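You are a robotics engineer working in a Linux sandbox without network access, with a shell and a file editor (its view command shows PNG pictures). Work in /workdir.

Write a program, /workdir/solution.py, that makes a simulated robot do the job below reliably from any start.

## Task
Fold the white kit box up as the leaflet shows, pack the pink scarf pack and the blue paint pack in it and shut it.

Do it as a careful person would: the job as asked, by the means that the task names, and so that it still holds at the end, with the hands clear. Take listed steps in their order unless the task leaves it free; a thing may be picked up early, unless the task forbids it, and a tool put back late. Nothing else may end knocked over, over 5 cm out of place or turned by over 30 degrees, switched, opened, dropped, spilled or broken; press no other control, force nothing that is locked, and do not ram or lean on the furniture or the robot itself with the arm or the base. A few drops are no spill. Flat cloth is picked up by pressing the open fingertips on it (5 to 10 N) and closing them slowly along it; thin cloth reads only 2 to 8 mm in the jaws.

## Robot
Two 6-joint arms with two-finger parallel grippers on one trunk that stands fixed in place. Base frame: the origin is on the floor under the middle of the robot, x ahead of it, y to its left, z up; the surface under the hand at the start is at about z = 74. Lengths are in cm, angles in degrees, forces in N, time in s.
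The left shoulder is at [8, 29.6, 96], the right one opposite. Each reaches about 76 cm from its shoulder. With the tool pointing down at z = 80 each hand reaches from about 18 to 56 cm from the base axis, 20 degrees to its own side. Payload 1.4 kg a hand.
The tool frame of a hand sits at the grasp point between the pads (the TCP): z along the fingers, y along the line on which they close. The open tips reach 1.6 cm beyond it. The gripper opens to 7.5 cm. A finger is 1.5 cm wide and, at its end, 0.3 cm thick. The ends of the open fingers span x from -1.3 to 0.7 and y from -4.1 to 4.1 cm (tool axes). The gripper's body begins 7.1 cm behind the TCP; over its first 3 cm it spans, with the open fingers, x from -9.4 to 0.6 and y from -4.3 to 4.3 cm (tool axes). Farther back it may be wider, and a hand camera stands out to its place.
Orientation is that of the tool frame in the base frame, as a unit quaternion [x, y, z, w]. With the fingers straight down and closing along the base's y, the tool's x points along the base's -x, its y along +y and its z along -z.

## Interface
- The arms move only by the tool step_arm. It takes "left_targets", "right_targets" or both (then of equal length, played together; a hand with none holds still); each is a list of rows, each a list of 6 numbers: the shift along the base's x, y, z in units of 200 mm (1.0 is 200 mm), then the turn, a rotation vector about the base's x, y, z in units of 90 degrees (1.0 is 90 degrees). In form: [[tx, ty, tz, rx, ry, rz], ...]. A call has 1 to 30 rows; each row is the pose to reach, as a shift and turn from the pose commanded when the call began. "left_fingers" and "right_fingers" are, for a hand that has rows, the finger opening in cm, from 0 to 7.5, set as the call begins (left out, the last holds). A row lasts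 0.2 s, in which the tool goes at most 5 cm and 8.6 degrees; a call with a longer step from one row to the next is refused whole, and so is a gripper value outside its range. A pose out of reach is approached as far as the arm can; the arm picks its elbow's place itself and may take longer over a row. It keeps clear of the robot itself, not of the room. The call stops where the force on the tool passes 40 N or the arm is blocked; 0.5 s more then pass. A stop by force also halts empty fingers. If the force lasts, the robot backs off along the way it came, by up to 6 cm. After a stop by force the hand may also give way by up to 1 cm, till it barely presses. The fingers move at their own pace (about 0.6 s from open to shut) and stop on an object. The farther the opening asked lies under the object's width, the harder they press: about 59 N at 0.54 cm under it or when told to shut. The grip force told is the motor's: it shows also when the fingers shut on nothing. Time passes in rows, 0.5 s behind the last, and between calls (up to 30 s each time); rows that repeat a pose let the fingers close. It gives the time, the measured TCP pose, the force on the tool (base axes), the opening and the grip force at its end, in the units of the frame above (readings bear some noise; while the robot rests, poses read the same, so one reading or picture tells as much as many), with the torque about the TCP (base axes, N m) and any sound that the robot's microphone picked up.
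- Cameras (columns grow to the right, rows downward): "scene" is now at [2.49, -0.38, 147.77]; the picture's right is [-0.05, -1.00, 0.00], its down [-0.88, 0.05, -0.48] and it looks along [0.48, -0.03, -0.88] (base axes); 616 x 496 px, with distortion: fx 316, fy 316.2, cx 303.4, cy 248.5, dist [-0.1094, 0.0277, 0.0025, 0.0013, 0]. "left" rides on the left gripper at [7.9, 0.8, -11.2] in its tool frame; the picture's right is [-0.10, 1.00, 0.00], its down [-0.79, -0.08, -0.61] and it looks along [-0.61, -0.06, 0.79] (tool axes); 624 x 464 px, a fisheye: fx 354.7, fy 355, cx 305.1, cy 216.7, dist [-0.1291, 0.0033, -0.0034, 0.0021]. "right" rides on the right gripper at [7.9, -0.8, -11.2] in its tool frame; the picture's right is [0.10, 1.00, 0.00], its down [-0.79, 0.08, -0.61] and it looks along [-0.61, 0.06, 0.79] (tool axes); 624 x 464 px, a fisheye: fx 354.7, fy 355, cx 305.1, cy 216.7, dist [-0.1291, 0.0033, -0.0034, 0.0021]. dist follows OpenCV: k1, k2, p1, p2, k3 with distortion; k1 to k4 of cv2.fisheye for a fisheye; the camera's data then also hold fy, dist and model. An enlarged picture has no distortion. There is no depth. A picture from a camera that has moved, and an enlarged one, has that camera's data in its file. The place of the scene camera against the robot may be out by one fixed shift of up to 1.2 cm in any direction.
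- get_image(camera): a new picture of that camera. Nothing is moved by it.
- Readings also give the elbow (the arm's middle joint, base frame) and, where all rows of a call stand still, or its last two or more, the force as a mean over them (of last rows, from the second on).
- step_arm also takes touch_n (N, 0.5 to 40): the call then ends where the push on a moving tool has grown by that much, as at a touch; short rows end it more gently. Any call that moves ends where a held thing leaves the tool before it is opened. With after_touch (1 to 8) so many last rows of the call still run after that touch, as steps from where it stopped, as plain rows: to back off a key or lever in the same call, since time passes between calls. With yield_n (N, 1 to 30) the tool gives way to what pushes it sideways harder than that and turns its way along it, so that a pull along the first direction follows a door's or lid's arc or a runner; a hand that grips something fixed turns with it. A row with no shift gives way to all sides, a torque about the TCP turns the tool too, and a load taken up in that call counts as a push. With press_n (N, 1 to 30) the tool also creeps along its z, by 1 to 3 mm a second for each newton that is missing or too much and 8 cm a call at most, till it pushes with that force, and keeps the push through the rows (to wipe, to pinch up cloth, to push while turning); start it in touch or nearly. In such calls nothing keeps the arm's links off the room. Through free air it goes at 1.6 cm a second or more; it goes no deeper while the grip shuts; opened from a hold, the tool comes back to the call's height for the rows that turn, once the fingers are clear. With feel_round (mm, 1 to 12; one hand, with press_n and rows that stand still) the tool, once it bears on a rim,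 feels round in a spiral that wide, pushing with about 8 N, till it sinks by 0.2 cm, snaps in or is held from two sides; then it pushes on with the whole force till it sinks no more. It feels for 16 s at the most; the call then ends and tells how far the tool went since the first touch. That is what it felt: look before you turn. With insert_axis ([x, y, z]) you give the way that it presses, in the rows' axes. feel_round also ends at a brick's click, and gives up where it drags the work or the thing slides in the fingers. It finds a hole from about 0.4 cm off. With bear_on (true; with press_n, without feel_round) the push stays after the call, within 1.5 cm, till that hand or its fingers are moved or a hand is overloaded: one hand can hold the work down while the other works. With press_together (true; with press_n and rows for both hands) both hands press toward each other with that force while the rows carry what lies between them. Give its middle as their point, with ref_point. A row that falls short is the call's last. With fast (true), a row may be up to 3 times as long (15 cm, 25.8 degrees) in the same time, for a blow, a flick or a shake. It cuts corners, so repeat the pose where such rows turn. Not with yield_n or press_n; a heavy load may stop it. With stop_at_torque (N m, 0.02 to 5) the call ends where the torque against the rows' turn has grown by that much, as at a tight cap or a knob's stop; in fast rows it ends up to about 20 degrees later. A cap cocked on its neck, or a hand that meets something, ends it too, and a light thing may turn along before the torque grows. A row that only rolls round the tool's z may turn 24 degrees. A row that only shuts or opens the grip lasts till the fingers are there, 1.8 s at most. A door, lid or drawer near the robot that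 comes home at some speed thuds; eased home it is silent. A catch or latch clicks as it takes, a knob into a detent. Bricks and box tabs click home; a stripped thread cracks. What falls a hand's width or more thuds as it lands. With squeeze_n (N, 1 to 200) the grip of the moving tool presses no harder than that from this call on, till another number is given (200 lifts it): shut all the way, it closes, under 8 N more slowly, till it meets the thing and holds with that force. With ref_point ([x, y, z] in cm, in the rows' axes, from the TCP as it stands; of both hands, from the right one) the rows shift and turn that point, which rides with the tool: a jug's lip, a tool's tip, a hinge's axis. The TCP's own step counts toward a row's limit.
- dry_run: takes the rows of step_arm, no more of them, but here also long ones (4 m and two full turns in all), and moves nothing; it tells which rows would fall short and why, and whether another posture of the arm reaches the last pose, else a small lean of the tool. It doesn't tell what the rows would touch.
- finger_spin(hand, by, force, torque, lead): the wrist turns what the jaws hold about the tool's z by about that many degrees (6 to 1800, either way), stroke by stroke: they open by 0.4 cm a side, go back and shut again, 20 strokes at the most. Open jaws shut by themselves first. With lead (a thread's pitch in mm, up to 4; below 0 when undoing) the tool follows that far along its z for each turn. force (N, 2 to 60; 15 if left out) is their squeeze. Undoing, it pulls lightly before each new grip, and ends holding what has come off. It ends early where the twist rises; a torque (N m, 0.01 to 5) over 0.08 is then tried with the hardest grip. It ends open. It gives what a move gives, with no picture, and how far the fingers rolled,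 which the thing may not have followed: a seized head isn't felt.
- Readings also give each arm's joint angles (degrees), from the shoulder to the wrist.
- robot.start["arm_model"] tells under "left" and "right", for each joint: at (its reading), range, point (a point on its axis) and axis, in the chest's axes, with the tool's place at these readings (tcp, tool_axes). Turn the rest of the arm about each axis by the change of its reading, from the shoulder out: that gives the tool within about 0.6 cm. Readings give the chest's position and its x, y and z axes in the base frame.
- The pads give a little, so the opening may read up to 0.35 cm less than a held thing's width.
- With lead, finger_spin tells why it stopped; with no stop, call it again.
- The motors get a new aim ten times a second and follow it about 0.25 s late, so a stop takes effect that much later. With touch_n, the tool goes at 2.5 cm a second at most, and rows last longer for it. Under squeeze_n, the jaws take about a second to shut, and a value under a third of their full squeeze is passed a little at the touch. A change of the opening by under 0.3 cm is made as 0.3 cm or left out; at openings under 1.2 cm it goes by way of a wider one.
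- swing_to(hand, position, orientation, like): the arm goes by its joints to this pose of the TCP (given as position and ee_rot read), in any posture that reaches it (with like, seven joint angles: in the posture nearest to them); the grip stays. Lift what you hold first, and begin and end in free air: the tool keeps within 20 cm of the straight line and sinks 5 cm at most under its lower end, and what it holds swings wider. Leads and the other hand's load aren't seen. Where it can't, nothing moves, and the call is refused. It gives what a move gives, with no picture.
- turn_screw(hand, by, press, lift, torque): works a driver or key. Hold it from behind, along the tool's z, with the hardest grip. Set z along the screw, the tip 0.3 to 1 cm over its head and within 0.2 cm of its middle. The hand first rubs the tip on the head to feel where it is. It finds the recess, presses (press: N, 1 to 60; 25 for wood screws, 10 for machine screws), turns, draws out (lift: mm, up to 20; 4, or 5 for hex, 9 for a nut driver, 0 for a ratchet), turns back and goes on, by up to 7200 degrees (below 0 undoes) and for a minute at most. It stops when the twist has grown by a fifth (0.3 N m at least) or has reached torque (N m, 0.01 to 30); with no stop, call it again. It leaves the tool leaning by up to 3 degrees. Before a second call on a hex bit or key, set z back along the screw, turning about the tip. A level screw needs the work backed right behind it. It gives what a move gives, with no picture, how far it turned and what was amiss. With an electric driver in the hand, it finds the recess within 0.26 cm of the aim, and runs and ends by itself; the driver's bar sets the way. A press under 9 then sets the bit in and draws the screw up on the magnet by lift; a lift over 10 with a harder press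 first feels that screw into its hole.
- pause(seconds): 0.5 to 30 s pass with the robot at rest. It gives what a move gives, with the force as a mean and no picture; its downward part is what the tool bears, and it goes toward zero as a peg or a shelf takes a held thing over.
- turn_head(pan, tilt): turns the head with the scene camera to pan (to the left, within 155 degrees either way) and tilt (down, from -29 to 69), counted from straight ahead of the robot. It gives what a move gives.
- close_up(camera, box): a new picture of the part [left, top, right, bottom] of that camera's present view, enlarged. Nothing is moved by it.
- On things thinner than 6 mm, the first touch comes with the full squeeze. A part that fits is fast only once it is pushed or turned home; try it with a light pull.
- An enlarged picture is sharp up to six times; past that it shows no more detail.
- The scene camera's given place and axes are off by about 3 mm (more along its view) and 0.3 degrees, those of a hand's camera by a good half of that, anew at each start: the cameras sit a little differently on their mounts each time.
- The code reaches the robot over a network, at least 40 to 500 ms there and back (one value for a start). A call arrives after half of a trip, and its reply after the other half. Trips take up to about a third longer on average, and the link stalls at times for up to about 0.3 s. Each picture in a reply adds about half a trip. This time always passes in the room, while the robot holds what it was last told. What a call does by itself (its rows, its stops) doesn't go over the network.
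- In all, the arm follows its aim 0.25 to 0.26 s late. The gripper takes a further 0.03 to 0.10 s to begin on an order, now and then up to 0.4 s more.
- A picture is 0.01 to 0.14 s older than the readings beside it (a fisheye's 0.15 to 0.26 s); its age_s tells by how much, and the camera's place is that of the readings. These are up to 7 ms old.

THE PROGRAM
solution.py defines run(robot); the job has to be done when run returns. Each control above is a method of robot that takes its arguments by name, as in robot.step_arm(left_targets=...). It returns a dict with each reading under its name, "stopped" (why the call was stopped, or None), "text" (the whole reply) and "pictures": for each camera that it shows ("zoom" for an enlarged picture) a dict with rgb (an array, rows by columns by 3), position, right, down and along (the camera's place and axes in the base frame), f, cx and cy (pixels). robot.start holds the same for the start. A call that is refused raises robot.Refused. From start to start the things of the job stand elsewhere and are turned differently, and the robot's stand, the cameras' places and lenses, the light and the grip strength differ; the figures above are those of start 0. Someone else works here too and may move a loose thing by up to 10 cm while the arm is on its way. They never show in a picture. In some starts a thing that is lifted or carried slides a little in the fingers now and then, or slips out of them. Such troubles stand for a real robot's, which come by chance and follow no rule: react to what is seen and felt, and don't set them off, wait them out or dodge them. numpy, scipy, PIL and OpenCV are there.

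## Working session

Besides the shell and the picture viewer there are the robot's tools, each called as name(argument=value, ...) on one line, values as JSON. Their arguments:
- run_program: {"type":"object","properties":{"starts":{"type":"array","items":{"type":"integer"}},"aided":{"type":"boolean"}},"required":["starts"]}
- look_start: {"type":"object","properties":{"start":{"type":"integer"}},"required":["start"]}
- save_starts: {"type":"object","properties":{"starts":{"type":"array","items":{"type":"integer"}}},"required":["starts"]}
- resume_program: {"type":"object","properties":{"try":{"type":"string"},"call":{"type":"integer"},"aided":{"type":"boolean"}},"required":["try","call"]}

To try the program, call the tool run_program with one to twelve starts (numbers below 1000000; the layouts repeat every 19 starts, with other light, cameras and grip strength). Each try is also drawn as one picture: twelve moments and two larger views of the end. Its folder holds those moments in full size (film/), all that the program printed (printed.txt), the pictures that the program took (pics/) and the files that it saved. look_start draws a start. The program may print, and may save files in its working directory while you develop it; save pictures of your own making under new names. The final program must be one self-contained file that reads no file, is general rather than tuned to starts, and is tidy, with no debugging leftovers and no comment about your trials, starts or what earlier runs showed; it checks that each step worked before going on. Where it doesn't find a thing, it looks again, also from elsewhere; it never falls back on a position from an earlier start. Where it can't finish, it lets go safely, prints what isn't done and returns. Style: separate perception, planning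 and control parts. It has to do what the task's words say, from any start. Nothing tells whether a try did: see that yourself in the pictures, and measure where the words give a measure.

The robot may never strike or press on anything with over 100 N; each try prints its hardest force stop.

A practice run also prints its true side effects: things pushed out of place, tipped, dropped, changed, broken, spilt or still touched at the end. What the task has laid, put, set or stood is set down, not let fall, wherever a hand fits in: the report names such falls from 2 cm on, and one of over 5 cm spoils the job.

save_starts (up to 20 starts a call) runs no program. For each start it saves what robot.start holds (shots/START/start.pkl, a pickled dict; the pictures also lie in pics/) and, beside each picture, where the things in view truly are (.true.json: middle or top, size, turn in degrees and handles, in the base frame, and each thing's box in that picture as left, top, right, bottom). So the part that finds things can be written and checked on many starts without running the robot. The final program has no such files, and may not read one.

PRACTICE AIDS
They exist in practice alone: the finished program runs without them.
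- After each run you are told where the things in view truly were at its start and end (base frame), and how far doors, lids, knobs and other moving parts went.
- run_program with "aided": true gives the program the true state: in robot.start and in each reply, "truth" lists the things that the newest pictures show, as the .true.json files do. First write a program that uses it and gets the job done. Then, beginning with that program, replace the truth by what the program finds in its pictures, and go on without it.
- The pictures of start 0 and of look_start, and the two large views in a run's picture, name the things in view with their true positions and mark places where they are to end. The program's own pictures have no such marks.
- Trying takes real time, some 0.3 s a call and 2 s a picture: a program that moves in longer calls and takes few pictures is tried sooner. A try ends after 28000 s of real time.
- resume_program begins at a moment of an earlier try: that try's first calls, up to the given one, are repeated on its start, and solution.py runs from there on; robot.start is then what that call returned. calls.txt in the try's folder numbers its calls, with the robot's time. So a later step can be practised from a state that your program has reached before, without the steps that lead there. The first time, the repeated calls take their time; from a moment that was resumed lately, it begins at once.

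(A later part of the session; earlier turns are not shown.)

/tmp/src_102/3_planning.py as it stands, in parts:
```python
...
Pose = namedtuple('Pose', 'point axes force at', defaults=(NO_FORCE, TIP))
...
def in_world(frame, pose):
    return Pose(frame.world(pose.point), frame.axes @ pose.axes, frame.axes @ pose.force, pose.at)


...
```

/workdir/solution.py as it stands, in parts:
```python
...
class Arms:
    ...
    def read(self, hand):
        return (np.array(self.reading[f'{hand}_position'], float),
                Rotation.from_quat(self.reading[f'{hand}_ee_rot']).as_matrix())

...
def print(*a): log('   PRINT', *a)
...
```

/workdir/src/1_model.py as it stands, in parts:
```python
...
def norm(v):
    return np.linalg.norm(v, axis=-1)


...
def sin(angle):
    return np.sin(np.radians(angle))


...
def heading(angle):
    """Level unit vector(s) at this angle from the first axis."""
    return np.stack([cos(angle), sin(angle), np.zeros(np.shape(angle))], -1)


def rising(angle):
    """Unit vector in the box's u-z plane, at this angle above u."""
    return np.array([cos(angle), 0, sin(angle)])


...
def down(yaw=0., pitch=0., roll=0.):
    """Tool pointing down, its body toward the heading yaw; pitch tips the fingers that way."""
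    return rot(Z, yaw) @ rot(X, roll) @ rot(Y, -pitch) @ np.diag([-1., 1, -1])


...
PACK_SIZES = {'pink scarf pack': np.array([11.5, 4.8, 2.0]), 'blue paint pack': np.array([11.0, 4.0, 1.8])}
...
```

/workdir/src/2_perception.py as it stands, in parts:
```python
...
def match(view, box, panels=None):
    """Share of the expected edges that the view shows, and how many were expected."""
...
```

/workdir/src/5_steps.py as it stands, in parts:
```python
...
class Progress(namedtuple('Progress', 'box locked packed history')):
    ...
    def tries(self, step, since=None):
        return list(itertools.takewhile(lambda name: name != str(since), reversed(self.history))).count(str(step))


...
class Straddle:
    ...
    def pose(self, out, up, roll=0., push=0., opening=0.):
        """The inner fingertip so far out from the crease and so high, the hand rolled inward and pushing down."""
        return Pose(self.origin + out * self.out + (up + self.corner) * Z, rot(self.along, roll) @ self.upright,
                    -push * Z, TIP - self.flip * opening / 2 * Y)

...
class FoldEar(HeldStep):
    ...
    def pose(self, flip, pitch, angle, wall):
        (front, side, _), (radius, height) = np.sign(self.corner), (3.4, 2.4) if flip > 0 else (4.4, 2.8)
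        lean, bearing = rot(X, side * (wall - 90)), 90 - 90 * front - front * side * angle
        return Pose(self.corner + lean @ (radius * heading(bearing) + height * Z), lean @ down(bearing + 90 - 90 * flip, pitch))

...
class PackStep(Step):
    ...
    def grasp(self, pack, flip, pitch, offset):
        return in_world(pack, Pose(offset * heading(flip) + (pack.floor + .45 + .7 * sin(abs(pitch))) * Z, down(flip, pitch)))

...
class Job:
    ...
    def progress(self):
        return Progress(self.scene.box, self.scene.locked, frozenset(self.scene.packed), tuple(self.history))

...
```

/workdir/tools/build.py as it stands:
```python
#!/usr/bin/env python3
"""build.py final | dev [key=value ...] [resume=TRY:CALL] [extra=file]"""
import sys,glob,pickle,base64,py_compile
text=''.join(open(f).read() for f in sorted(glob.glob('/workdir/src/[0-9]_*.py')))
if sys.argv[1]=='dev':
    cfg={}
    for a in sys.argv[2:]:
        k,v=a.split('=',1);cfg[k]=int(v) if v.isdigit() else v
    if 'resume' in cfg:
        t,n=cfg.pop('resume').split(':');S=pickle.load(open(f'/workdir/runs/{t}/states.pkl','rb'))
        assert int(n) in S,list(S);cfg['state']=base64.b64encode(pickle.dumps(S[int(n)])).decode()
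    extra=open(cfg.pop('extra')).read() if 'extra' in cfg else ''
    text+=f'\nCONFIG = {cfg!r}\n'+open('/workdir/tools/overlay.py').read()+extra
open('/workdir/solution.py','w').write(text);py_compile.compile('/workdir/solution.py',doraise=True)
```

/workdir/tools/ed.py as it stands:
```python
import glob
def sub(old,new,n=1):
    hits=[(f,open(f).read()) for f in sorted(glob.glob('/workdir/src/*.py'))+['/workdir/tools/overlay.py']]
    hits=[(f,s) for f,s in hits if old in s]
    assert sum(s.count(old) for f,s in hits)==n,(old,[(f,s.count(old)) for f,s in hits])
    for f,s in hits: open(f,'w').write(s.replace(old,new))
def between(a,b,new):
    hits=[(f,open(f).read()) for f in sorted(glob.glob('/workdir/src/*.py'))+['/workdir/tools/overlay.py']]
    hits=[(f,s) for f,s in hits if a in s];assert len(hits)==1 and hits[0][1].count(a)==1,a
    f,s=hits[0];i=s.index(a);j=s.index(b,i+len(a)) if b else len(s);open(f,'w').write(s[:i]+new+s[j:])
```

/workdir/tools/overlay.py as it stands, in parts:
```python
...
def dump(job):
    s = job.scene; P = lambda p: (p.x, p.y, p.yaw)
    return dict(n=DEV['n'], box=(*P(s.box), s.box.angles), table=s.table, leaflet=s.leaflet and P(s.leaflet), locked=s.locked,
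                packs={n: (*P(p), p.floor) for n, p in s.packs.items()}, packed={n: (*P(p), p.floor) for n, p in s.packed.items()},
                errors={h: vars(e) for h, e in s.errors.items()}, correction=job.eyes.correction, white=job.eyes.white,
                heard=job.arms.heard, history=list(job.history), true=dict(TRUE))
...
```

```bash
cd /workdir; python3 tools/lg.py 114_start221 505 570 | cut -c1-220; sed -n '/^class PackStep/,/^def on_lid/p' src/5_steps.py
```

```text
== 114_start221
=> @(28 -14 75)
515 pack pink scarf pack L e18 c-0 grasp=[0, 5, 0] =>
   MOVED pink (44 12) (29 -11) (30 -12)
532 draw blue paint pack nearer L e10 c-1 !! the blue paint pack has been moved =>
543 draw blue paint pack nearer L e10 c5 =>
561 pack blue paint pack R e20 c0 grasp=[0, 0, 0]
class PackStep(Step):
    """A step in which a pack is taken by its long sides."""
    HEIGHT = 6.5

    def __init__(self, name):
        self.pack = name

    def grasp(self, pack, flip, pitch, offset):
        return in_world(pack, Pose(offset * heading(flip) + (pack.floor + .45 + .7 * sin(abs(pitch))) * Z, down(flip, pitch)))

    def grasps(self, scene, box, pitches, offsets):
        """The best grasps (cost, ease, hand, flip, pitch, offset) with which the pack can be taken where it lies."""
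        pack, best = scene.packs[self.pack], []
        points = np.r_[box.rim(1.), scene.loose_points(self.pack)]
        for hand, flip in itertools.product(SIGN, (0, 180)):
            grasps = []
            for pitch, offset in itertools.product(pitches, offsets):
                pose = self.grasp(pack, flip, pitch, offset)
                ease = scene.ease(hand, *stacked([pose, raised(pose, self.HEIGHT)])).min()
                if ease > FAIR and hand_gap(pose.point, pose.axes, self.spread(pack), points) > 0:
                    grasps.append((.25 * abs(pitch) + 2 * abs(offset), ease, hand, flip, pitch, offset))
            best += sorted(grasps, key=lambda grasp: grasp[0] - 2 * min(grasp[1], 12))[:5]
        return best

    def spread(self, pack):
        """The opening with which the fingers come down beside a pack."""
        return pack.size[1] + 1.2 if pack.floor else 7.4

    def take(self, hand, pack, grasp):
        hand.travel(raised(grasp, self.HEIGHT), self.spread(pack))
        hand.eyes.check_pack(hand.name, pack)
        hand.go(grasp, step=2)
        hand.go(grasp, 0, squeeze_n=10, wait=7)
        self.expect_held(hand, pack)

    def expect_held(self, hand, pack):
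        hand.expect_grip(pack.size[1] - .8, pack.size[1] + .5)


class PutPack(PackStep):
    """Sets a pack down in the box."""
    HALVES = ([(u, 0, 90) for u in (-3.4, -3.1, -2.8)], [(u, 0, 90) for u in (2.2, 2.5, 2.8, 3.1)],
              [(-.5, v, 0) for v in (3.2, 3.6, 4)], [(-.5, -v, 0) for v in (3.2, 3.6, 4)])

    def __str__(self):
        return f'pack the {self.pack}'

    def ways(self, scene, box):
        ways, others = [], [pack for name, pack in scene.packed.items() if name != self.pack]
        points = np.concatenate([box.local(box.rim(1.))] + [pack.rim() - TABLE * Z for pack in others])
        opening = PACK_SIZES[self.pack][1] + .8
        grasps = self.grasps(scene, box, range(-10, 36, 5), (0, -2.5, 2.5)) if self.pack in scene.packs else []
        for (cost, ease, hand, *grasp), half, half_turn in itertools.product(grasps, self.HALVES, (0, 180)):
            slots = [Pack(self.pack, u, v, yaw + half_turn, CARD) for u, v, yaw in half]
            poses = [raised(self.grasp(slot, *grasp), -TABLE) for slot in slots if all(packs_apart(slot, other) for other in others)]
            gaps = [min(.4, hand_gap(pose.point, pose.axes, opening, points)) + .01 * norm(pose.point) for pose in poses]
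            if max(gaps, default=-1) > 0:
                pose = poses[np.argmax(gaps)]
                ways.append(Way(hand, [pose, raised(pose, self.HEIGHT)], cost - 10 * max(gaps) + 3 * abs(sin(half[0][2])),
                                pose.point, opening, grasp=grasp, limit=ease))
        return ways

    def outcome(self, progress):
        return progress._replace(packed=progress.packed | {self.pack})

    def perform(self, eyes, way):
        scene, table = eyes.scene, Placed(0, 0, 0)
        pack, hand = scene.packs[self.pack], Hand(eyes, way.hand, table)
        grasp = in_frame(table, self.grasp(pack, *way.grasp))
        self.take(hand, pack, grasp)
        scene.carried = pack
        try:
            hand.go(raised(grasp, self.HEIGHT), step=2)
            hand.frame = scene.box
            hand.approach(way.poses[1], None)
            self.expect_held(hand, pack)
            hand.go(way.poses[0], step=1.5)
        except Retry:
            if hand.opening() > pack.size[1] - .8:
                hand.frame = table
                hand.travel(raised(grasp, self.HEIGHT))
                hand.go(grasp, step=1.5)
            raise
        finally:
            scene.carried = None
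        hand.grip(way.opening)
        hand.go(raised(way.poses[0], self.HEIGHT), step=2)


class DrawPack(PackStep):
    """Draws a pack over the table: to where it is easier to grasp, or off some needed points.

    Where the fingers do not reach round it, they are shut and pressed on it.
    """
    PUSH, DRAG, RADIUS = 4, 1.8, 6.5

    def __init__(self, name, needed=None):
        super().__init__(name)
        self.needed = needed

    def __str__(self):
        return f'draw the {self.pack} ' + ('nearer' if self.needed is None else 'aside')

    def room(self, centres, points):
        """Room between a pack at these places, however it is turned, and the points."""
        return cKDTree(points[:, :2]).query(centres[..., :2])[0] - self.RADIUS

    def handiness(self, scene, centres, yaw):
        """How easily a pack could be grasped at these places."""
        best = np.full(len(centres), -99.)
        for hand, flip, pitch in itertools.product(SIGN, (0, 180), (0, 10, 20)):
            axes = down(np.full(len(centres), yaw + flip), pitch)
            ease = np.minimum(*(scene.ease(hand, centres + up * Z - axes @ TIP, axes) for up in (.6, 7)))
            best = np.maximum(best, np.minimum(ease, 16) - .2 * pitch)
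        return best

    def shifts(self, scene, box, pack):
        """The useful and free straight paths for the pack, best first, with their costs and how handy it lies after them."""
        shifts = np.array([far * heading(bearing) for far, bearing in itertools.product(range(4, 25, 2), range(0, 360, 10))])
        stops = pack.origin + shifts[:, None] * np.linspace(0, 1, 6)[:, None]
        room = np.minimum(self.room(stops, np.r_[box.rim(), scene.loose_points(self.pack)]), -outside(scene.table, stops) - 5)
        if scene.leaflet:
            room = np.minimum(room, scene.leaflet.gap(stops) - self.RADIUS)
        values = self.handiness(scene, stops[:, -1], pack.yaw)
        costs = .3 * norm(shifts) + 2 * np.maximum(0, 2 - room[:, -1])
        if self.needed is None:
            now = self.handiness(scene, pack.origin[None], pack.yaw)
            costs, useful = costs - values, (values > now + 3) & (now <= GOOD)
        else:
            useful = (self.room(stops[:, -1], self.needed) > 2) & (self.room(pack.origin, self.needed) < 2)
        usable = np.flatnonzero(useful & (room.min(1) >= np.minimum(room[:, 0] - .3, 0)))
        return [(shifts[k], costs[k], values[k]) for k in usable[np.argsort(costs[usable])]]

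    def presses(self, pack, shift):
        """Holds (cost, hand, pose) of shut fingers: on the end that leads, or hooked over the long edge that trails."""
        along, across = (axis * np.sign(axis @ shift) for axis in pack.axes.T[:2])
        for hand, pitch, spin in itertools.product(SIGN, range(0, 65, 8), (0, -45, 45, -90, 90)):
            bearing = atan(*(pack.origin - shoulder(hand))[1::-1])
            if along @ unit(shift) > cos(45) and pitch <= 40:
                point = 3 * along
            elif across @ unit(shift) > cos(35) and across @ heading(bearing) < -.6 and pitch >= 32:
                point = .9 * heading(bearing) - .7 * across - shift / (shift @ across) * pack.size[1] / 2
            else:
                continue
            yield (18 + .1 * pitch + .03 * abs(spin) + .4 * norm(shift), hand,
                   Pose(pack.origin + point + (pack.size[2] + .2) * Z, down(bearing, pitch) @ rot(Z, spin)))

    def ways(self, scene, box):
        ways, pack = [], scene.packs[self.pack]
        things, shifts = np.r_[box.rim(1.), scene.loose_points(self.pack)], self.shifts(scene, box, pack)
        grasps = [(cost, hand, self.grasp(pack, *grasp))
                  for cost, _, hand, *grasp in self.grasps(scene, box, range(0, 49, 8), (0, -2, -3.5))] if shifts else []
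        presses = [[(path, press, 0) for press in self.presses(pack, path[0])] for path in shifts[:60]]
        holds = sum(list(filter(None, presses))[:10], [(path, grasp, self.spread(pack)) for path in shifts[:12] for grasp in grasps])
        for (shift, cost, value), (effort, hand, start), opening in holds:
            goal = start._replace(point=start.point + shift)
            poses = [raised(goal, 5), goal, raised(start, 5), start]
            if (scene.ease(hand, *stacked(poses)).min() > FAIR
                    and hand_gap(np.linspace(start.point, goal.point, 4), start.axes, opening, things).min() > .6):
                ways.append(Way(hand, [in_frame(box, pose) for pose in poses], 2 * cost + effort, opening=opening,
                                limit=30 if value > GOOD or self.needed is not None else FAIR + 1, shift=shift))
        return ways

    def rate(self, scene, box, ways, places):
        origins, turned = np.c_[places[:, :2], np.full(len(places), TABLE)], rot(Z, places[:, 2])
        rims, start = placed(origins, turned, box.local(box.rim()[::3])), scene.packs[self.pack].origin
        clear = {shift: self.room(rims, np.linspace(start, start + shift, 8)).min(1) > 1
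                 for shift in {tuple(way.shift) for way in ways}}
        return np.reshape([way.limit * clear[tuple(way.shift)] for way in ways], (len(ways), len(places))).T

    def perform(self, eyes, way):
        hand, (over, goal, above, start) = Hand(eyes, way.hand, eyes.scene.box), way.poses
        pack, points = eyes.scene.packs[self.pack], np.linspace(start.point, goal.point, 6)
        if way.opening:
            self.take(hand, pack, start)
            hand.go([Pose(point + .2 * Z, start.axes) for point in points] + [goal], step=2)
            hand.grip(way.opening)
        else:
            hand.travel(above, 0)
            eyes.check_pack(way.hand, pack)
            hand.go(raised(start, .3), step=2)
            hand.go(pushing(start, -self.PUSH * Z), step=.7)
            hand.go([Pose(point, start.axes, self.DRAG * unit(goal.point - start.point) - self.PUSH * Z) for point in points], step=1.2)
        hand.go([goal, over], step=1.5)
        hand.park()
        eyes.look_at_packs()
        if norm(eyes.scene.packs.get(self.pack, pack).origin - pack.origin) < 1.5:
            raise Retry('the pack did not follow')


# ------------------------------------------------------------------------------------------ lid

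def on_lid(wall, lid, along, inside=0.):
```

```bash
cd /workdir; python3 tools/build.py final; python3 -m pyflakes solution.py 2>&1 | head; cat > /tmp/u.py <<'E'
import ast,re,collections
src=open('/workdir/solution.py').read(); t=ast.parse(src)
words=collections.Counter(re.findall(r'[A-Za-z_]\w*',src))
names=set()
for n in ast.walk(t):
    if isinstance(n,(ast.FunctionDef,ast.ClassDef)): names.add(n.name)
    if isinstance(n,ast.Name) and isinstance(n.ctx,ast.Store): names.add(n.id)
    if isinstance(n,ast.Attribute) and isinstance(n.ctx,ast.Store): names.add(n.attr)
    if isinstance(n,ast.alias): names.add(n.asname or n.name)
print('once:',[n for n in names if words[n]<2])
for f in ast.walk(t):
    if isinstance(f,ast.FunctionDef):
        loads={n.id for n in ast.walk(f) if isinstance(n,ast.Name) and isinstance(n.ctx,ast.Load)}
        st={n.id for n in ast.walk(f) if isinstance(n,ast.Name) and isinstance(n.ctx,ast.Store)}-loads-{'_'}
        ar={a.arg for a in f.args.args}-loads-{'self','box','scene','eyes','hand','way'}
        if st or ar: print(f.name,f.lineno,st,ar)
L=src.split('\n'); print(len(L),collections.Counter(min(len(l)//10*10,150) for l in L if len(l)>120))
print('nodoc',[n.name for n in t.body if isinstance(n,(ast.FunctionDef,ast.ClassDef)) and not ast.get_docstring(n)])
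E
python3 /tmp/u.py; grep -n "#" solution.py | sed 's/  */ /g' | grep -o "#.*" | cut -c1-110; sed -n 1,22p solution.py
```

```text
python3.13: No module named pyflakes
once: ['run', '__getitem__']
feet 1992 set() {'straddle'}
feet 2368 set() {'v'}
feet 2417 set() {'v'}
2740 Counter({120: 33, 130: 13})
nodoc ['dot', 'norm', 'unit', 'sin', 'cos', 'atan', 'wrap', 'turn', 'turn_vector', 'shoulder', 'gravity_torque', 'both_sides', 'placed', 'cover', 'balls', 'mirrored', 'packs_apart', 'blueness', 'sample', 'certainty', 'angles_of', 'in_world', 'in_frame', 'raised', 'drawn_back', 'pushing', 'run']
# ======================================================================================= models
# ---------------------------------------------------------------------------------------- arms
# N m per radian
# cm that the TCP may be behind its command
# Balls (x, y, z, radius) that cover the open hand, for keeping off the trunk and the leaflet.
# Closer fitting balls of the forearm, the wrist link and the hand, for keeping the arms apart.
# degrees per N m
# -------------------------------------------------------------------------------------- things
# N cm that it takes to bend a long crease
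# =================================================================================== perception
# ------------------------------------------------------------------------------ the box's edges
# each crease is two panels' rim
# ------------------------------------------------------------------------- things on the table
# ---------------------------------------------------------------------------------- calibration
# ===================================================================================== planning
# A pose puts the tool's point `at` on `point`; `force` is what the hand is to exert there.
# ease of a pose: degrees to a joint's end, or eighths of a cm to an obstacle
# the limit caps the ease that the poses alone would give
# the places through which it takes the box
# still loose; packed, and given in the box's frame
# the front wall's tabs have clicked home
# steps and ways that have failed with the box in its present place
# ====================================================================================== control
# a panel has turned in the fingers
# or a fingertip has snagged for a moment
# ============================================================================= steps of the job
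# a far-stretched arm lags too much for the whole force
# -------------------------------------------------------------------- panels that lie on the table
# how far a tipped finger's corner hangs down
# rolls that bring the outer fingertip down to the table, tried in turn
# A side's ears meet the front and back walls on the way, so it takes more force and goes less far.
# ----------------------------------------------------------------------------------------- ears
# ----------------------------------------------------------------------------------- front wall
# where it comes to rest if it is let go on the way
# ---------------------------------------------------------------------------------------- packs
# ------------------------------------------------------------------------------------------ lid
# where it comes to rest if it is let go on the way
# ------------------------------------------------------------------------------ sliding the box
# ====================================================================================== the job
"""Folds a mailer box up from its flat blank, packs two packs into it and shuts it.

The file has five parts: models, perception, planning, control and the steps of the job.
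Lengths are in cm, angles in degrees and forces in N.  The box frame has its origin on the table
under the middle of the box's base; its axes are u (toward the front wall), v and z (up).
"""
import copy
import itertools
from collections import namedtuple
from contextlib import suppress

import cv2
import numpy as np
from scipy import ndimage
from scipy.optimize import least_squares, minimize
from scipy.spatial import cKDTree
from scipy.spatial.transform import Rotation


class Trouble(Exception):
    """The job cannot be finished."""
```

```bash
cd /workdir; for f in src/*.py; do awk -v f=${f:4:1} 'length>120 {print f":"FNR":"$0}' $f; done
```

```text
2:181:        rows = np.column_stack([edges.motion_rows(box.origin)[:, [0, 1, 5]]] + [edges.crease_row(box, n) for n in creases])
2:301:    """The likeliest places, within reach of it, of a box like this: its outline runs along the table's blue, none inside."""
2:306:    against = np.maximum.reduce([top.table, .3 * (top.seen & (top.light < np.log(90))), .1 * (outside(table, top.points) > 1)])
2:311:        score = sum(cv2.filter2D(np.float32(image), -1, np.float32(kernel), anchor=anchor, borderType=cv2.BORDER_CONSTANT)
2:323:    """The leaflet, by the lower and side edges of its board against the table; as before, unless it is seen better elsewhere."""
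2:344:    feet = placed(np.c_[poses[:, :2], 0 * poses[:, 0]], rot(Z, poses[:, 2]), np.array([[0, 21, 0], [0, -21, 0], [15, 0, 0]]))
2:399:    starts = np.array(list(itertools.product(x + np.arange(-4.5, 5, 1.5), y + np.arange(-4.5, 5, 1.5), np.arange(0, 18, 1.5))))
2:402:        'initial_simplex': start + np.r_[np.zeros((1, 3)), .7 * np.eye(3)], 'xatol': .02, 'fatol': .1}) for start in starts),
3:60:        return self.hand == other.hand and norm(these.point - those.point) < 2 and abs(these.axes - those.axes).max() < .2
3:100:            ease[within] = np.minimum.reduce([ease[within], GOOD + 4 + MOST_LAG - lag, 8 * trunk_gap(cover(forward(hand, command)))])
3:109:                ratings[:, column] = np.minimum(way.limit, -8 * outside(self.table, placed(origins, turned, way.feet)).max(1))
4:54:            for (hand, (shift, spin)), share in itertools.product(moves.items(), np.linspace(0, 1, max(count, 1) + 1)[1:]):
4:88:            if turned or stop and 'force' in stop and not again:                   # or a fingertip has snagged for a moment
4:130:        self.call('swing_to', hand=hand, position=tcp.tolist(), orientation=Rotation.from_matrix(axes).as_quat().tolist(),
4:323:        stowed = [Pack(name, *scene.box.local(pack.origin)[:2], pack.yaw - scene.box.yaw, pack.floor) for name, pack in found.items()]
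5:78:        except Retry:                                                      # a far-stretched arm lags too much for the whole force
5:91:        self.length, self.flip, self.pitch, self.out, self.along = length, flip, pitch, heading(away), heading(away - 90)
5:142:            ways += [Way(hand, self.key_poses(straddle), .6 * abs(pitch) + abs(shift), straddle.feet(), straddle=straddle)
5:201:        return [straddle.pose(-.6, .2, opening=6), straddle.pose(-.6, 7, opening=6), self.arc(straddle, 2.5, self.beyond)]
5:250:        return pushing(straddle.pose(-self.INSET, .25, roll, 0, opening), -(self.PUSH + 4 * firm) * Z - 6 * firm * straddle.out)
5:265:            hand.go(self.bearing(straddle, angle, firm), self.stance(straddle, angle)[1] - .1, step=1.5, squeeze_n=25 + 15 * firm)
5:289:        return Pose(self.corner + lean @ (radius * heading(bearing) + height * Z), lean @ down(bearing + 90 - 90 * flip, pitch))
5:302:                astride = self.pose(flip, pitch, start, wall)._replace(point=self.pose(flip, pitch, start - lead / 2, wall).point)
5:387:        return [self.low(straddle, 16.6, 0), self.low(straddle, 19.7, 0), self.low(straddle, 19.7, 4), self.sweep(straddle, 55, 80),
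5:427:        force = np.interp(slope, (160, 200), (0, 3)) * rising(slope) - np.interp(slope, (110, 160, 195), (2.5, 5, self.PUSH)) * normal
5:465:            hand.go([self.touch(straddle, wall + (90 - wall) * k, slope + (upright - slope) * k, k) for k in (0, .3, .6, 1)]
5:480:        for squeeze, rise, lean, wait in ((12, 0, 0, 4), (30, 0, 0, 3), (200, .2, -3, 3)) + ((200, .5, -9, 4), (200, .2, 0, 4)) * 3:
5:513:        for hand, v, sideways, yaw, pitch in itertools.product(SIGN, (0, -3, 3), (0, -10, 10), range(0, 360, 30), (0, 10)):
5:545:        return in_world(pack, Pose(offset * heading(flip) + (pack.floor + .45 + .7 * sin(abs(pitch))) * Z, down(flip, pitch)))
5:591:            poses = [raised(self.grasp(slot, *grasp), -TABLE) for slot in slots if all(packs_apart(slot, other) for other in others)]
5:592:            gaps = [min(.4, hand_gap(pose.point, pose.axes, opening, points)) + .01 * norm(pose.point) for pose in poses]
5:595:                ways.append(Way(hand, [pose, raised(pose, self.HEIGHT)], cost - 10 * max(gaps) + 3 * abs(sin(half[0][2])),
5:654:        """The useful and free straight paths for the pack, best first, with their costs and how handy it lies after them."""
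5:655:        shifts = np.array([far * heading(bearing) for far, bearing in itertools.product(range(4, 25, 2), range(0, 360, 10))])
5:657:        room = np.minimum(self.room(stops, np.r_[box.rim(), scene.loose_points(self.pack)]), -outside(scene.table, stops) - 5)
5:688:                  for cost, _, hand, *grasp in self.grasps(scene, box, range(0, 49, 8), (0, -2, -3.5))] if shifts else []
5:690:        holds = sum(list(filter(None, presses))[:10], [(path, grasp, self.spread(pack)) for path in shifts[:12] for grasp in grasps])
5:719:            hand.go([Pose(point, start.axes, self.DRAG * unit(goal.point - start.point) - self.PUSH * Z) for point in points], step=1.2)
5:771:        ways = [Way(hand, self.fork_poses(fork), .7 * abs(fork.pitch) + .5 * abs(fork.v), 8 * X, 2, fork=fork) for fork in forks]
5:785:        return [[{'back wall': wall, 'lid': lid} for wall in range(0, 96, 5) for lid in range(-4, 97, 5)], angles_of('flap')]
5:800:        return Pose(on_lid(.6 * angle, .4 * angle, LID) + v * Y - 1.5 * axes[:, 2], axes, pull * rising(180 - .9 * angle))
5:850:        return Pose(on_lid(wall, lid, LID + .1, -.1) + v * Y + depth * rising(lean - 90) - (.7 + gap) * rising(lean), axes)
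5:934:                grips.append((Pose(np.array([u, sign * HALF_WIDTH, CARD / 2]) + 2.8 * lean[:, 2], lean @ down(yaw, pitch)),
5:939:        ways = [Way(hand, [pose, raised(pose, 5)], cost, opening=opening) for pose, cost, opening in grips for hand in SIGN]
5:991:        enough = np.clip(18 + 14 * progress.tries(overfold, since=lift) - 3 * max(progress.tries(lift, since=overfold) - 2, 0), 8, 45)
5:1138:        return (['folding the box up'] * (not self.scene.locked) + [f'packing the {name}' for name in PACK_SIZES if name not in packed]
```

```bash
cd /workdir; cat > /tmp/e.py <<'E'
exec(open('tools/ed.py').read())
sub('"""The likeliest places, within reach of it, of a box like this: its outline runs along the table\'s blue, none inside."""','"""The likeliest places, within reach of it, of a box like this: the table\'s blue lies round it, none inside."""')
sub('"""The leaflet, by the lower and side edges of its board against the table; as before, unless it is seen better elsewhere."""','"""The leaflet, by its board\'s edges against the table; as before, unless it is seen better elsewhere."""')
sub('"""The useful and free straight paths for the pack, best first, with their costs and how handy it lies after them."""','"""The useful and free straight paths for the pack, best first, with their costs and how handy it then lies."""')
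sub("        # a panel has turned in the fingers","    # a panel has turned in the fingers")
sub("                   # or a fingertip has snagged for a moment","               # or a fingertip has snagged briefly")
sub("except Retry:                                                      # a far","except Retry:        # a far")
sub("        self.length, self.flip, self.pitch, self.out, self.along = length, flip, pitch, heading(away), heading(away - 90)\n","        self.length, self.flip, self.pitch = length, flip, pitch\n        self.out, self.along = heading(away), heading(away - 90)\n")
sub("        enough = np.clip(18 + 14 * progress.tries(overfold, since=lift) - 3 * max(progress.tries(lift, since=overfold) - 2, 0), 8, 45)\n","        misses, lifts = progress.tries(overfold, since=lift), progress.tries(lift, since=overfold)\n        enough = np.clip(18 + 14 * misses - 3 * max(lifts - 2, 0), 8, 45)\n")
sub("        force = np.interp(slope, (160, 200), (0, 3)) * rising(slope) - np.interp(slope, (110, 160, 195), (2.5, 5, self.PUSH)) * normal\n","        force = (np.interp(slope, (160, 200), (0, 3)) * rising(slope)\n                 - np.interp(slope, (110, 160, 195), (2.5, 5, self.PUSH)) * normal)\n")
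sub("        for squeeze, rise, lean, wait in ((12, 0, 0, 4), (30, 0, 0, 3), (200, .2, -3, 3)) + ((200, .5, -9, 4), (200, .2, 0, 4)) * 3:\n","        tightening, rocking = ((12, 0, 0, 4), (30, 0, 0, 3), (200, .2, -3, 3)), ((200, .5, -9, 4), (200, .2, 0, 4))\n        for squeeze, rise, lean, wait in tightening + rocking * 3:\n")
sub("                astride = self.pose(flip, pitch, start, wall)._replace(point=self.pose(flip, pitch, start - lead / 2, wall).point)\n","                point = self.pose(flip, pitch, start - lead / 2, wall).point\n                astride = self.pose(flip, pitch, start, wall)._replace(point=point)\n")
sub("        return self.hand == other.hand and norm(these.point - those.point) < 2 and abs(these.axes - those.axes).max() < .2\n","        alike = norm(these.point - those.point) < 2 and abs(these.axes - those.axes).max() < .2\n        return alike and self.hand == other.hand\n")
sub("""            for (hand, (shift, spin)), share in itertools.product(moves.items(), np.linspace(0, 1, max(count, 1) + 1)[1:]):
""","""            shares = np.linspace(0, 1, max(count, 1) + 1)[1:]
            for (hand, (shift, spin)), share in itertools.product(moves.items(), shares):
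""")
sub("""        return (['folding the box up'] * (not self.scene.locked) + [f'packing the {name}' for name in PACK_SIZES if name not in packed]
""","""        return (['folding the box up'] * (not self.scene.locked)
                + [f'packing the {name}' for name in PACK_SIZES if name not in packed]
""")
E
python3 /tmp/e.py; cat > tools/wrap.py <<'E'
import ast,glob,re
for f in sorted(glob.glob('/workdir/src/*.py')):
    src=open(f).read(); out=[]; stack=[]
    for line in src.split('\n'):
        cands=[]; q=None; st=list(stack)
        for i,c in enumerate(line):
            if q:
                if c==q: q=None
                continue
            if c=='#': break
            if c in '\'"': q=c
            elif c in '([{': st.append(i+1)
            elif c in ')]}': st and st.pop()
            elif st and c==' ' and i<=120:
                kind=0 if line.startswith(' for ',i) else 1 if line[i-1]==',' else 2 if re.match(r' (if|\+|-) ',line[i:]) else None
                if kind is not None and st[-1]+len(line)-i-1<=120: cands.append((len(st),kind,-i,st[-1]))
        if len(line)>120 and cands and '"""' not in line:
            d,k,i,ind=min(cands); i=-i; new=[line[:i],' '*ind+line[i+1:]]; print('\n'.join(new))
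        else:
            new=[line]
            if len(line)>120: print('LEFT',line)
        for l in new:
            q=None
            if '"""' in l: continue
            for i,c in enumerate(l):
                if q:
                    if c==q: q=None
                    continue
                if c=='#': break
                if c in '\'"': q=c
                elif c in '([{': stack.append(i+1)
                elif c in ')]}': stack and stack.pop()
        out+=new
    res='\n'.join(out); assert ast.dump(ast.parse(res))==ast.dump(ast.parse(src)); open(f,'w').write(res)
E
python3 tools/wrap.py | sed 's/^ \{8\}//' | cut -c1-115
```

```text
rows = np.column_stack([edges.motion_rows(box.origin)[:, [0, 1, 5]]]
                       + [edges.crease_row(box, n) for n in creases])
    against = np.maximum.reduce([top.table, .3 * (top.seen & (top.light < np.log(90))),
                         .1 * (outside(table, top.points) > 1)])
score = sum(cv2.filter2D(np.float32(image), -1, np.float32(kernel), anchor=anchor,
                         borderType=cv2.BORDER_CONSTANT)
    feet = placed(np.c_[poses[:, :2], 0 * poses[:, 0]], rot(Z, poses[:, 2]),
          np.array([[0, 21, 0], [0, -21, 0], [15, 0, 0]]))
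    starts = np.array(list(itertools.product(x + np.arange(-4.5, 5, 1.5), y + np.arange(-4.5, 5, 1.5),
                                     np.arange(0, 18, 1.5))))
'initial_simplex': start + np.r_[np.zeros((1, 3)), .7 * np.eye(3)], 'xatol': .02, 'fatol': .1})
        for start in starts),
    ease[within] = np.minimum.reduce([ease[within], GOOD + 4 + MOST_LAG - lag,
                                      8 * trunk_gap(cover(forward(hand, command)))])
        ratings[:, column] = np.minimum(way.limit,
                                        -8 * outside(self.table, placed(origins, turned, way.feet)).max(1))
self.call('swing_to', hand=hand, position=tcp.tolist(),
          orientation=Rotation.from_matrix(axes).as_quat().tolist(),
stowed = [Pack(name, *scene.box.local(pack.origin)[:2], pack.yaw - scene.box.yaw, pack.floor)
          for name, pack in found.items()]
    ways += [Way(hand, self.key_poses(straddle), .6 * abs(pitch) + abs(shift), straddle.feet(),
                 straddle=straddle)
return [straddle.pose(-.6, .2, opening=6), straddle.pose(-.6, 7, opening=6),
        self.arc(straddle, 2.5, self.beyond)]
return pushing(straddle.pose(-self.INSET, .25, roll, 0, opening),
               -(self.PUSH + 4 * firm) * Z - 6 * firm * straddle.out)
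    hand.go(self.bearing(straddle, angle, firm), self.stance(straddle, angle)[1] - .1, step=1.5,
            squeeze_n=25 + 15 * firm)
return Pose(self.corner + lean @ (radius * heading(bearing) + height * Z),
            lean @ down(bearing + 90 - 90 * flip, pitch))
return [self.low(straddle, 16.6, 0), self.low(straddle, 19.7, 0), self.low(straddle, 19.7, 4),
        self.sweep(straddle, 55, 80),
    hand.go([self.touch(straddle, wall + (90 - wall) * k, slope + (upright - slope) * k, k)
             for k in (0, .3, .6, 1)]
for hand, v, sideways, yaw, pitch in itertools.product(SIGN, (0, -3, 3), (0, -10, 10), range(0, 360, 30),
                                                       (0, 10)):
return in_world(pack,
                Pose(offset * heading(flip) + (pack.floor + .45 + .7 * sin(abs(pitch))) * Z, down(flip, pitch)))
    poses = [raised(self.grasp(slot, *grasp), -TABLE)
             for slot in slots if all(packs_apart(slot, other) for other in others)]
    gaps = [min(.4, hand_gap(pose.point, pose.axes, opening, points)) + .01 * norm(pose.point)
            for pose in poses]
        ways.append(Way(hand, [pose, raised(pose, self.HEIGHT)],
                        cost - 10 * max(gaps) + 3 * abs(sin(half[0][2])),
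shifts = np.array([far * heading(bearing)
                   for far, bearing in itertools.product(range(4, 25, 2), range(0, 360, 10))])
room = np.minimum(self.room(stops, np.r_[box.rim(), scene.loose_points(self.pack)]),
                  -outside(scene.table, stops) - 5)
          for cost, _, hand,
          *grasp in self.grasps(scene, box, range(0, 49, 8), (0, -2, -3.5))] if shifts else []
holds = sum(list(filter(None, presses))[:10],
            [(path, grasp, self.spread(pack)) for path in shifts[:12] for grasp in grasps])
    hand.go([Pose(point, start.axes, self.DRAG * unit(goal.point - start.point) - self.PUSH * Z)
             for point in points], step=1.2)
ways = [Way(hand, self.fork_poses(fork), .7 * abs(fork.pitch) + .5 * abs(fork.v), 8 * X, 2, fork=fork)
        for fork in forks]
return [[{'back wall': wall, 'lid': lid} for wall in range(0, 96, 5) for lid in range(-4, 97, 5)],
        angles_of('flap')]
return Pose(on_lid(.6 * angle, .4 * angle, LID) + v * Y - 1.5 * axes[:, 2], axes,
            pull * rising(180 - .9 * angle))
return Pose(on_lid(wall, lid, LID + .1, -.1) + v * Y + depth * rising(lean - 90) - (.7 + gap) * rising(lean),
            axes)
        grips.append((Pose(np.array([u, sign * HALF_WIDTH, CARD / 2]) + 2.8 * lean[:, 2],
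                           lean @ down(yaw, pitch)),
ways = [Way(hand, [pose, raised(pose, 5)], cost, opening=opening) for pose, cost, opening in grips
        for hand in SIGN]
```

```bash
cd /workdir; cat > /tmp/e.py <<'E'
exec(open('tools/ed.py').read())
between("        grasps = [(cost, hand, self.grasp(pack, *grasp))\n","        presses = [[","""        grasps = self.grasps(scene, box, range(0, 49, 8), (0, -2, -3.5)) if shifts else []
        grasps = [(cost, hand, self.grasp(pack, *grasp)) for cost, _, hand, *grasp in grasps]
""")
between("        return in_world(pack,\n","\n    def grasps","""        height = pack.floor + .45 + .7 * sin(abs(pitch))
        return in_world(pack, Pose(offset * heading(flip) + height * Z, down(flip, pitch)))
""")
E
python3 /tmp/e.py; sed -n '/^def find_leaflet/,/^def sight_hand/p' src/2_perception.py
```

```text
def find_leaflet(top, table, box, before):
    """The leaflet, by its board's edges against the table; as before, unless it is seen better elsewhere."""
    board = Leaflet(0, 0, 0)
    known = np.float32(top.seen & ~top.mask(box.outlines()))
    across, up = np.linspace(-20, 20, 21), np.linspace(.04, .6, 8)
    inner = np.r_[board.face(across, .04), board.face(-20.2, up), board.face(20.2, up)]
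    outer = np.r_[board.face(across, 0) - X, board.face(-22, up), board.face(22, up)]

    def score(poses):
        turned = rot(Z, poses[:, 2])
        origins = np.c_[poses[:, :2], np.full(len(poses), TABLE)]
        values = []
        for points in (inner, outer):
            cells = top.cells(placed(origins, turned, points)) / 16
            values.append((sample(known, cells), sample(top.table, cells)))
        (seen, bare), (seen_beside, table) = values
        return (seen * seen_beside * table * (1 - bare) - bare).sum(1)

    poses, least = np.mgrid[20:76, -56:57, -90:91:4].reshape(3, -1).T.astype(float), 7
    if before:
        old = np.array([[before.x, before.y, before.yaw]])
        poses, least = poses[norm((poses - old) * [1, 1, .3]) < 14], max(least, score(old)[0] + 5)
    feet = placed(np.c_[poses[:, :2], 0 * poses[:, 0]], rot(Z, poses[:, 2]),
                  np.array([[0, 21, 0], [0, -21, 0], [15, 0, 0]]))
    poses = poses[outside(table, feet).max(1) < 1]
    ahead = top.cells(np.c_[poses[:, :2] + 2 * heading(poses[:, 2])[:, :2], np.full(len(poses), TABLE)]) / 16
    poses = poses[sample(top.table, ahead) < .5]
    if not len(poses):
        return before
    best = poses[np.concatenate([score(part) for part in np.array_split(poses, 20)]).argmax()]
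    poses = best + np.array(list(itertools.product(np.arange(-1.5, 1.6, .25), np.arange(-1.5, 1.6, .25), range(-4, 5))))
    scores = score(poses)
    return Leaflet(*poses[scores > scores.max() - .2].mean(0)) if scores.max() > least else before


def pack_colours(view, name):
    """Which pixels have a pack's colour, and which may have it but are too bright to tell."""
    red, green, blue = np.moveaxis(view.rgb / (view.rgb.sum(2, keepdims=True) + 30), 2, 0)
    if name.startswith('pink'):
        return (red - green > .022) & (blue - green > .005), view.rgb[..., 0] * view.white[0] > 245
    return blue - red > .23, np.zeros(red.shape, bool)


def beside_pack(view, pack, points):
    """How far the rays through points at the height of a pack's top pass beside the pack."""
    rays = points - view.position
    crossings = points - rays / rays[:, 2:] * np.linspace(0, pack.size[2], 3)[:, None, None]
    along, across = np.moveaxis(abs(pack.local(crossings)[..., :2]) - pack.size[:2] / 2, 2, 0)
    return np.maximum(along, across).min(0)


def find_pack(view, name, table, floor=0.):
    """The pack that covers most of its colour and least else, and how well it fits; None if it isn't seen."""
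    masks, height = pack_colours(view, name), TABLE + floor + PACK_SIZES[name][2]

    def from_above(xs, ys):
        grid = np.stack(np.broadcast_arrays(xs[:, None], ys, height), -1)
        seen = view.sees(grid, 0)
        return grid, seen, [sample(np.float32(mask), view.project(grid)) * seen for mask in masks]

    grid, _, (coloured, _) = from_above(np.arange(5, 95, .25), np.arange(-60, 60, .25))
    density = ndimage.gaussian_filter(coloured * (outside(table, grid) < 3), 12)
    if density.max() < .005:
        return None, 0.
    x, y, _ = grid[np.unravel_index(density.argmax(), density.shape)]
    steps = np.arange(-13, 13, .2)
    grid, seen, (coloured, glaring) = from_above(x + steps, y + steps)
    likely = ndimage.binary_fill_holes(ndimage.binary_closing(coloured + glaring > .5))
    worth = (.8 * coloured + .5 * likely - .4) * seen

    def cover(pose, step):
        gaps = beside_pack(view, Pack(name, *pose[:2], 10 * pose[2], floor), grid[::step, ::step].reshape(-1, 3))
        return np.clip(.5 - gaps / (.3 * step), 0, 1)

    def loss(pose, step):
        return -cover(pose, step) @ worth[::step, ::step].ravel()

    coarse = ndimage.uniform_filter(worth, 4)[::4, ::4].ravel()
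    starts = np.array(list(itertools.product(x + np.arange(-4.5, 5, 1.5), y + np.arange(-4.5, 5, 1.5),
                                             np.arange(0, 18, 1.5))))
    starts = sorted(starts, key=lambda pose: -cover(pose, 4) @ coarse)[:3]
    best = min((minimize(loss, start, 1, 'Nelder-Mead', options={
        'initial_simplex': start + np.r_[np.zeros((1, 3)), .7 * np.eye(3)], 'xatol': .02, 'fatol': .1})
                for start in starts),
               key=lambda fit: fit.fun).x
    inside = cover(best, 1)
    return Pack(name, *best[:2], 10 * best[2], floor), inside @ likely.ravel() / inside.sum()


def shows_pack(view, pack, slack=1.2):
    """Whether the pack's colour lies where the pack should be, as far as dark fingers don't hide it, and ends there."""
    steps = np.arange(-16, 16, .25)
    points = pack.world(np.array(list(itertools.product(steps, steps, [pack.floor + pack.size[2]]))))
    points = points[view.sees(points)]
    pixels, beyond = tuple(np.int32(view.project(points)).T[::-1]), beside_pack(view, pack, points)
    coloured, glaring = pack_colours(view, pack.name)
    patches = ndimage.label(ndimage.binary_opening(coloured, iterations=2))[0][pixels]
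    coloured = np.isin(patches, patches[(beyond < 0) & (patches > 0)])
    wanted = (beyond < -slack) & (view.rgb.sum(2)[pixels] > 170)
    likely = coloured | glaring[pixels] & (beyond < 0)
    if likely.sum() > 30:
        wanted &= outside(half_planes(points[likely, :2]), points) > 0
    return wanted.sum() + (coloured & (beyond > slack)).sum() < 16


# ---------------------------------------------------------------------------------- calibration

Sighting = namedtuple('Sighting', 'q tcp axes whitening')


def sight_hand(view, box, q, tcp, axes, search):
```

```bash
cd /workdir; cat > /tmp/e.py <<'E'
exec(open('tools/ed.py').read())
sub("""(seen_beside, table) = values
        return (seen * seen_beside * table * (1 - bare)""","""(seen_beside, bare_beside) = values
        return (seen * seen_beside * bare_beside * (1 - bare)""")
between("    best = min((minimize(loss","    inside = cover","""    simplex = np.r_[np.zeros((1, 3)), .7 * np.eye(3)]
    fits = [minimize(loss, start, 1, 'Nelder-Mead', options=dict(initial_simplex=start + simplex, xatol=.02, fatol=.1))
            for start in starts]
    best = min(fits, key=lambda fit: fit.fun).x
""")
E
python3 /tmp/e.py; python3 tools/build.py final; awk 'length>120' solution.py; OMP_NUM_THREADS=1 python3 tools/sim.py 3 7 | cut -c1-200; rm -rf /tmp/src_114; cp -r src /tmp/src_114
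```

```text
3 12s S(30,-14,51) S(34,-16,51) S(32,-18,45) Db(49,-7) S(44,-2,57) OK
7 8s S(34,-10,70) Db(51,7) S(42,-8,70) OK
```

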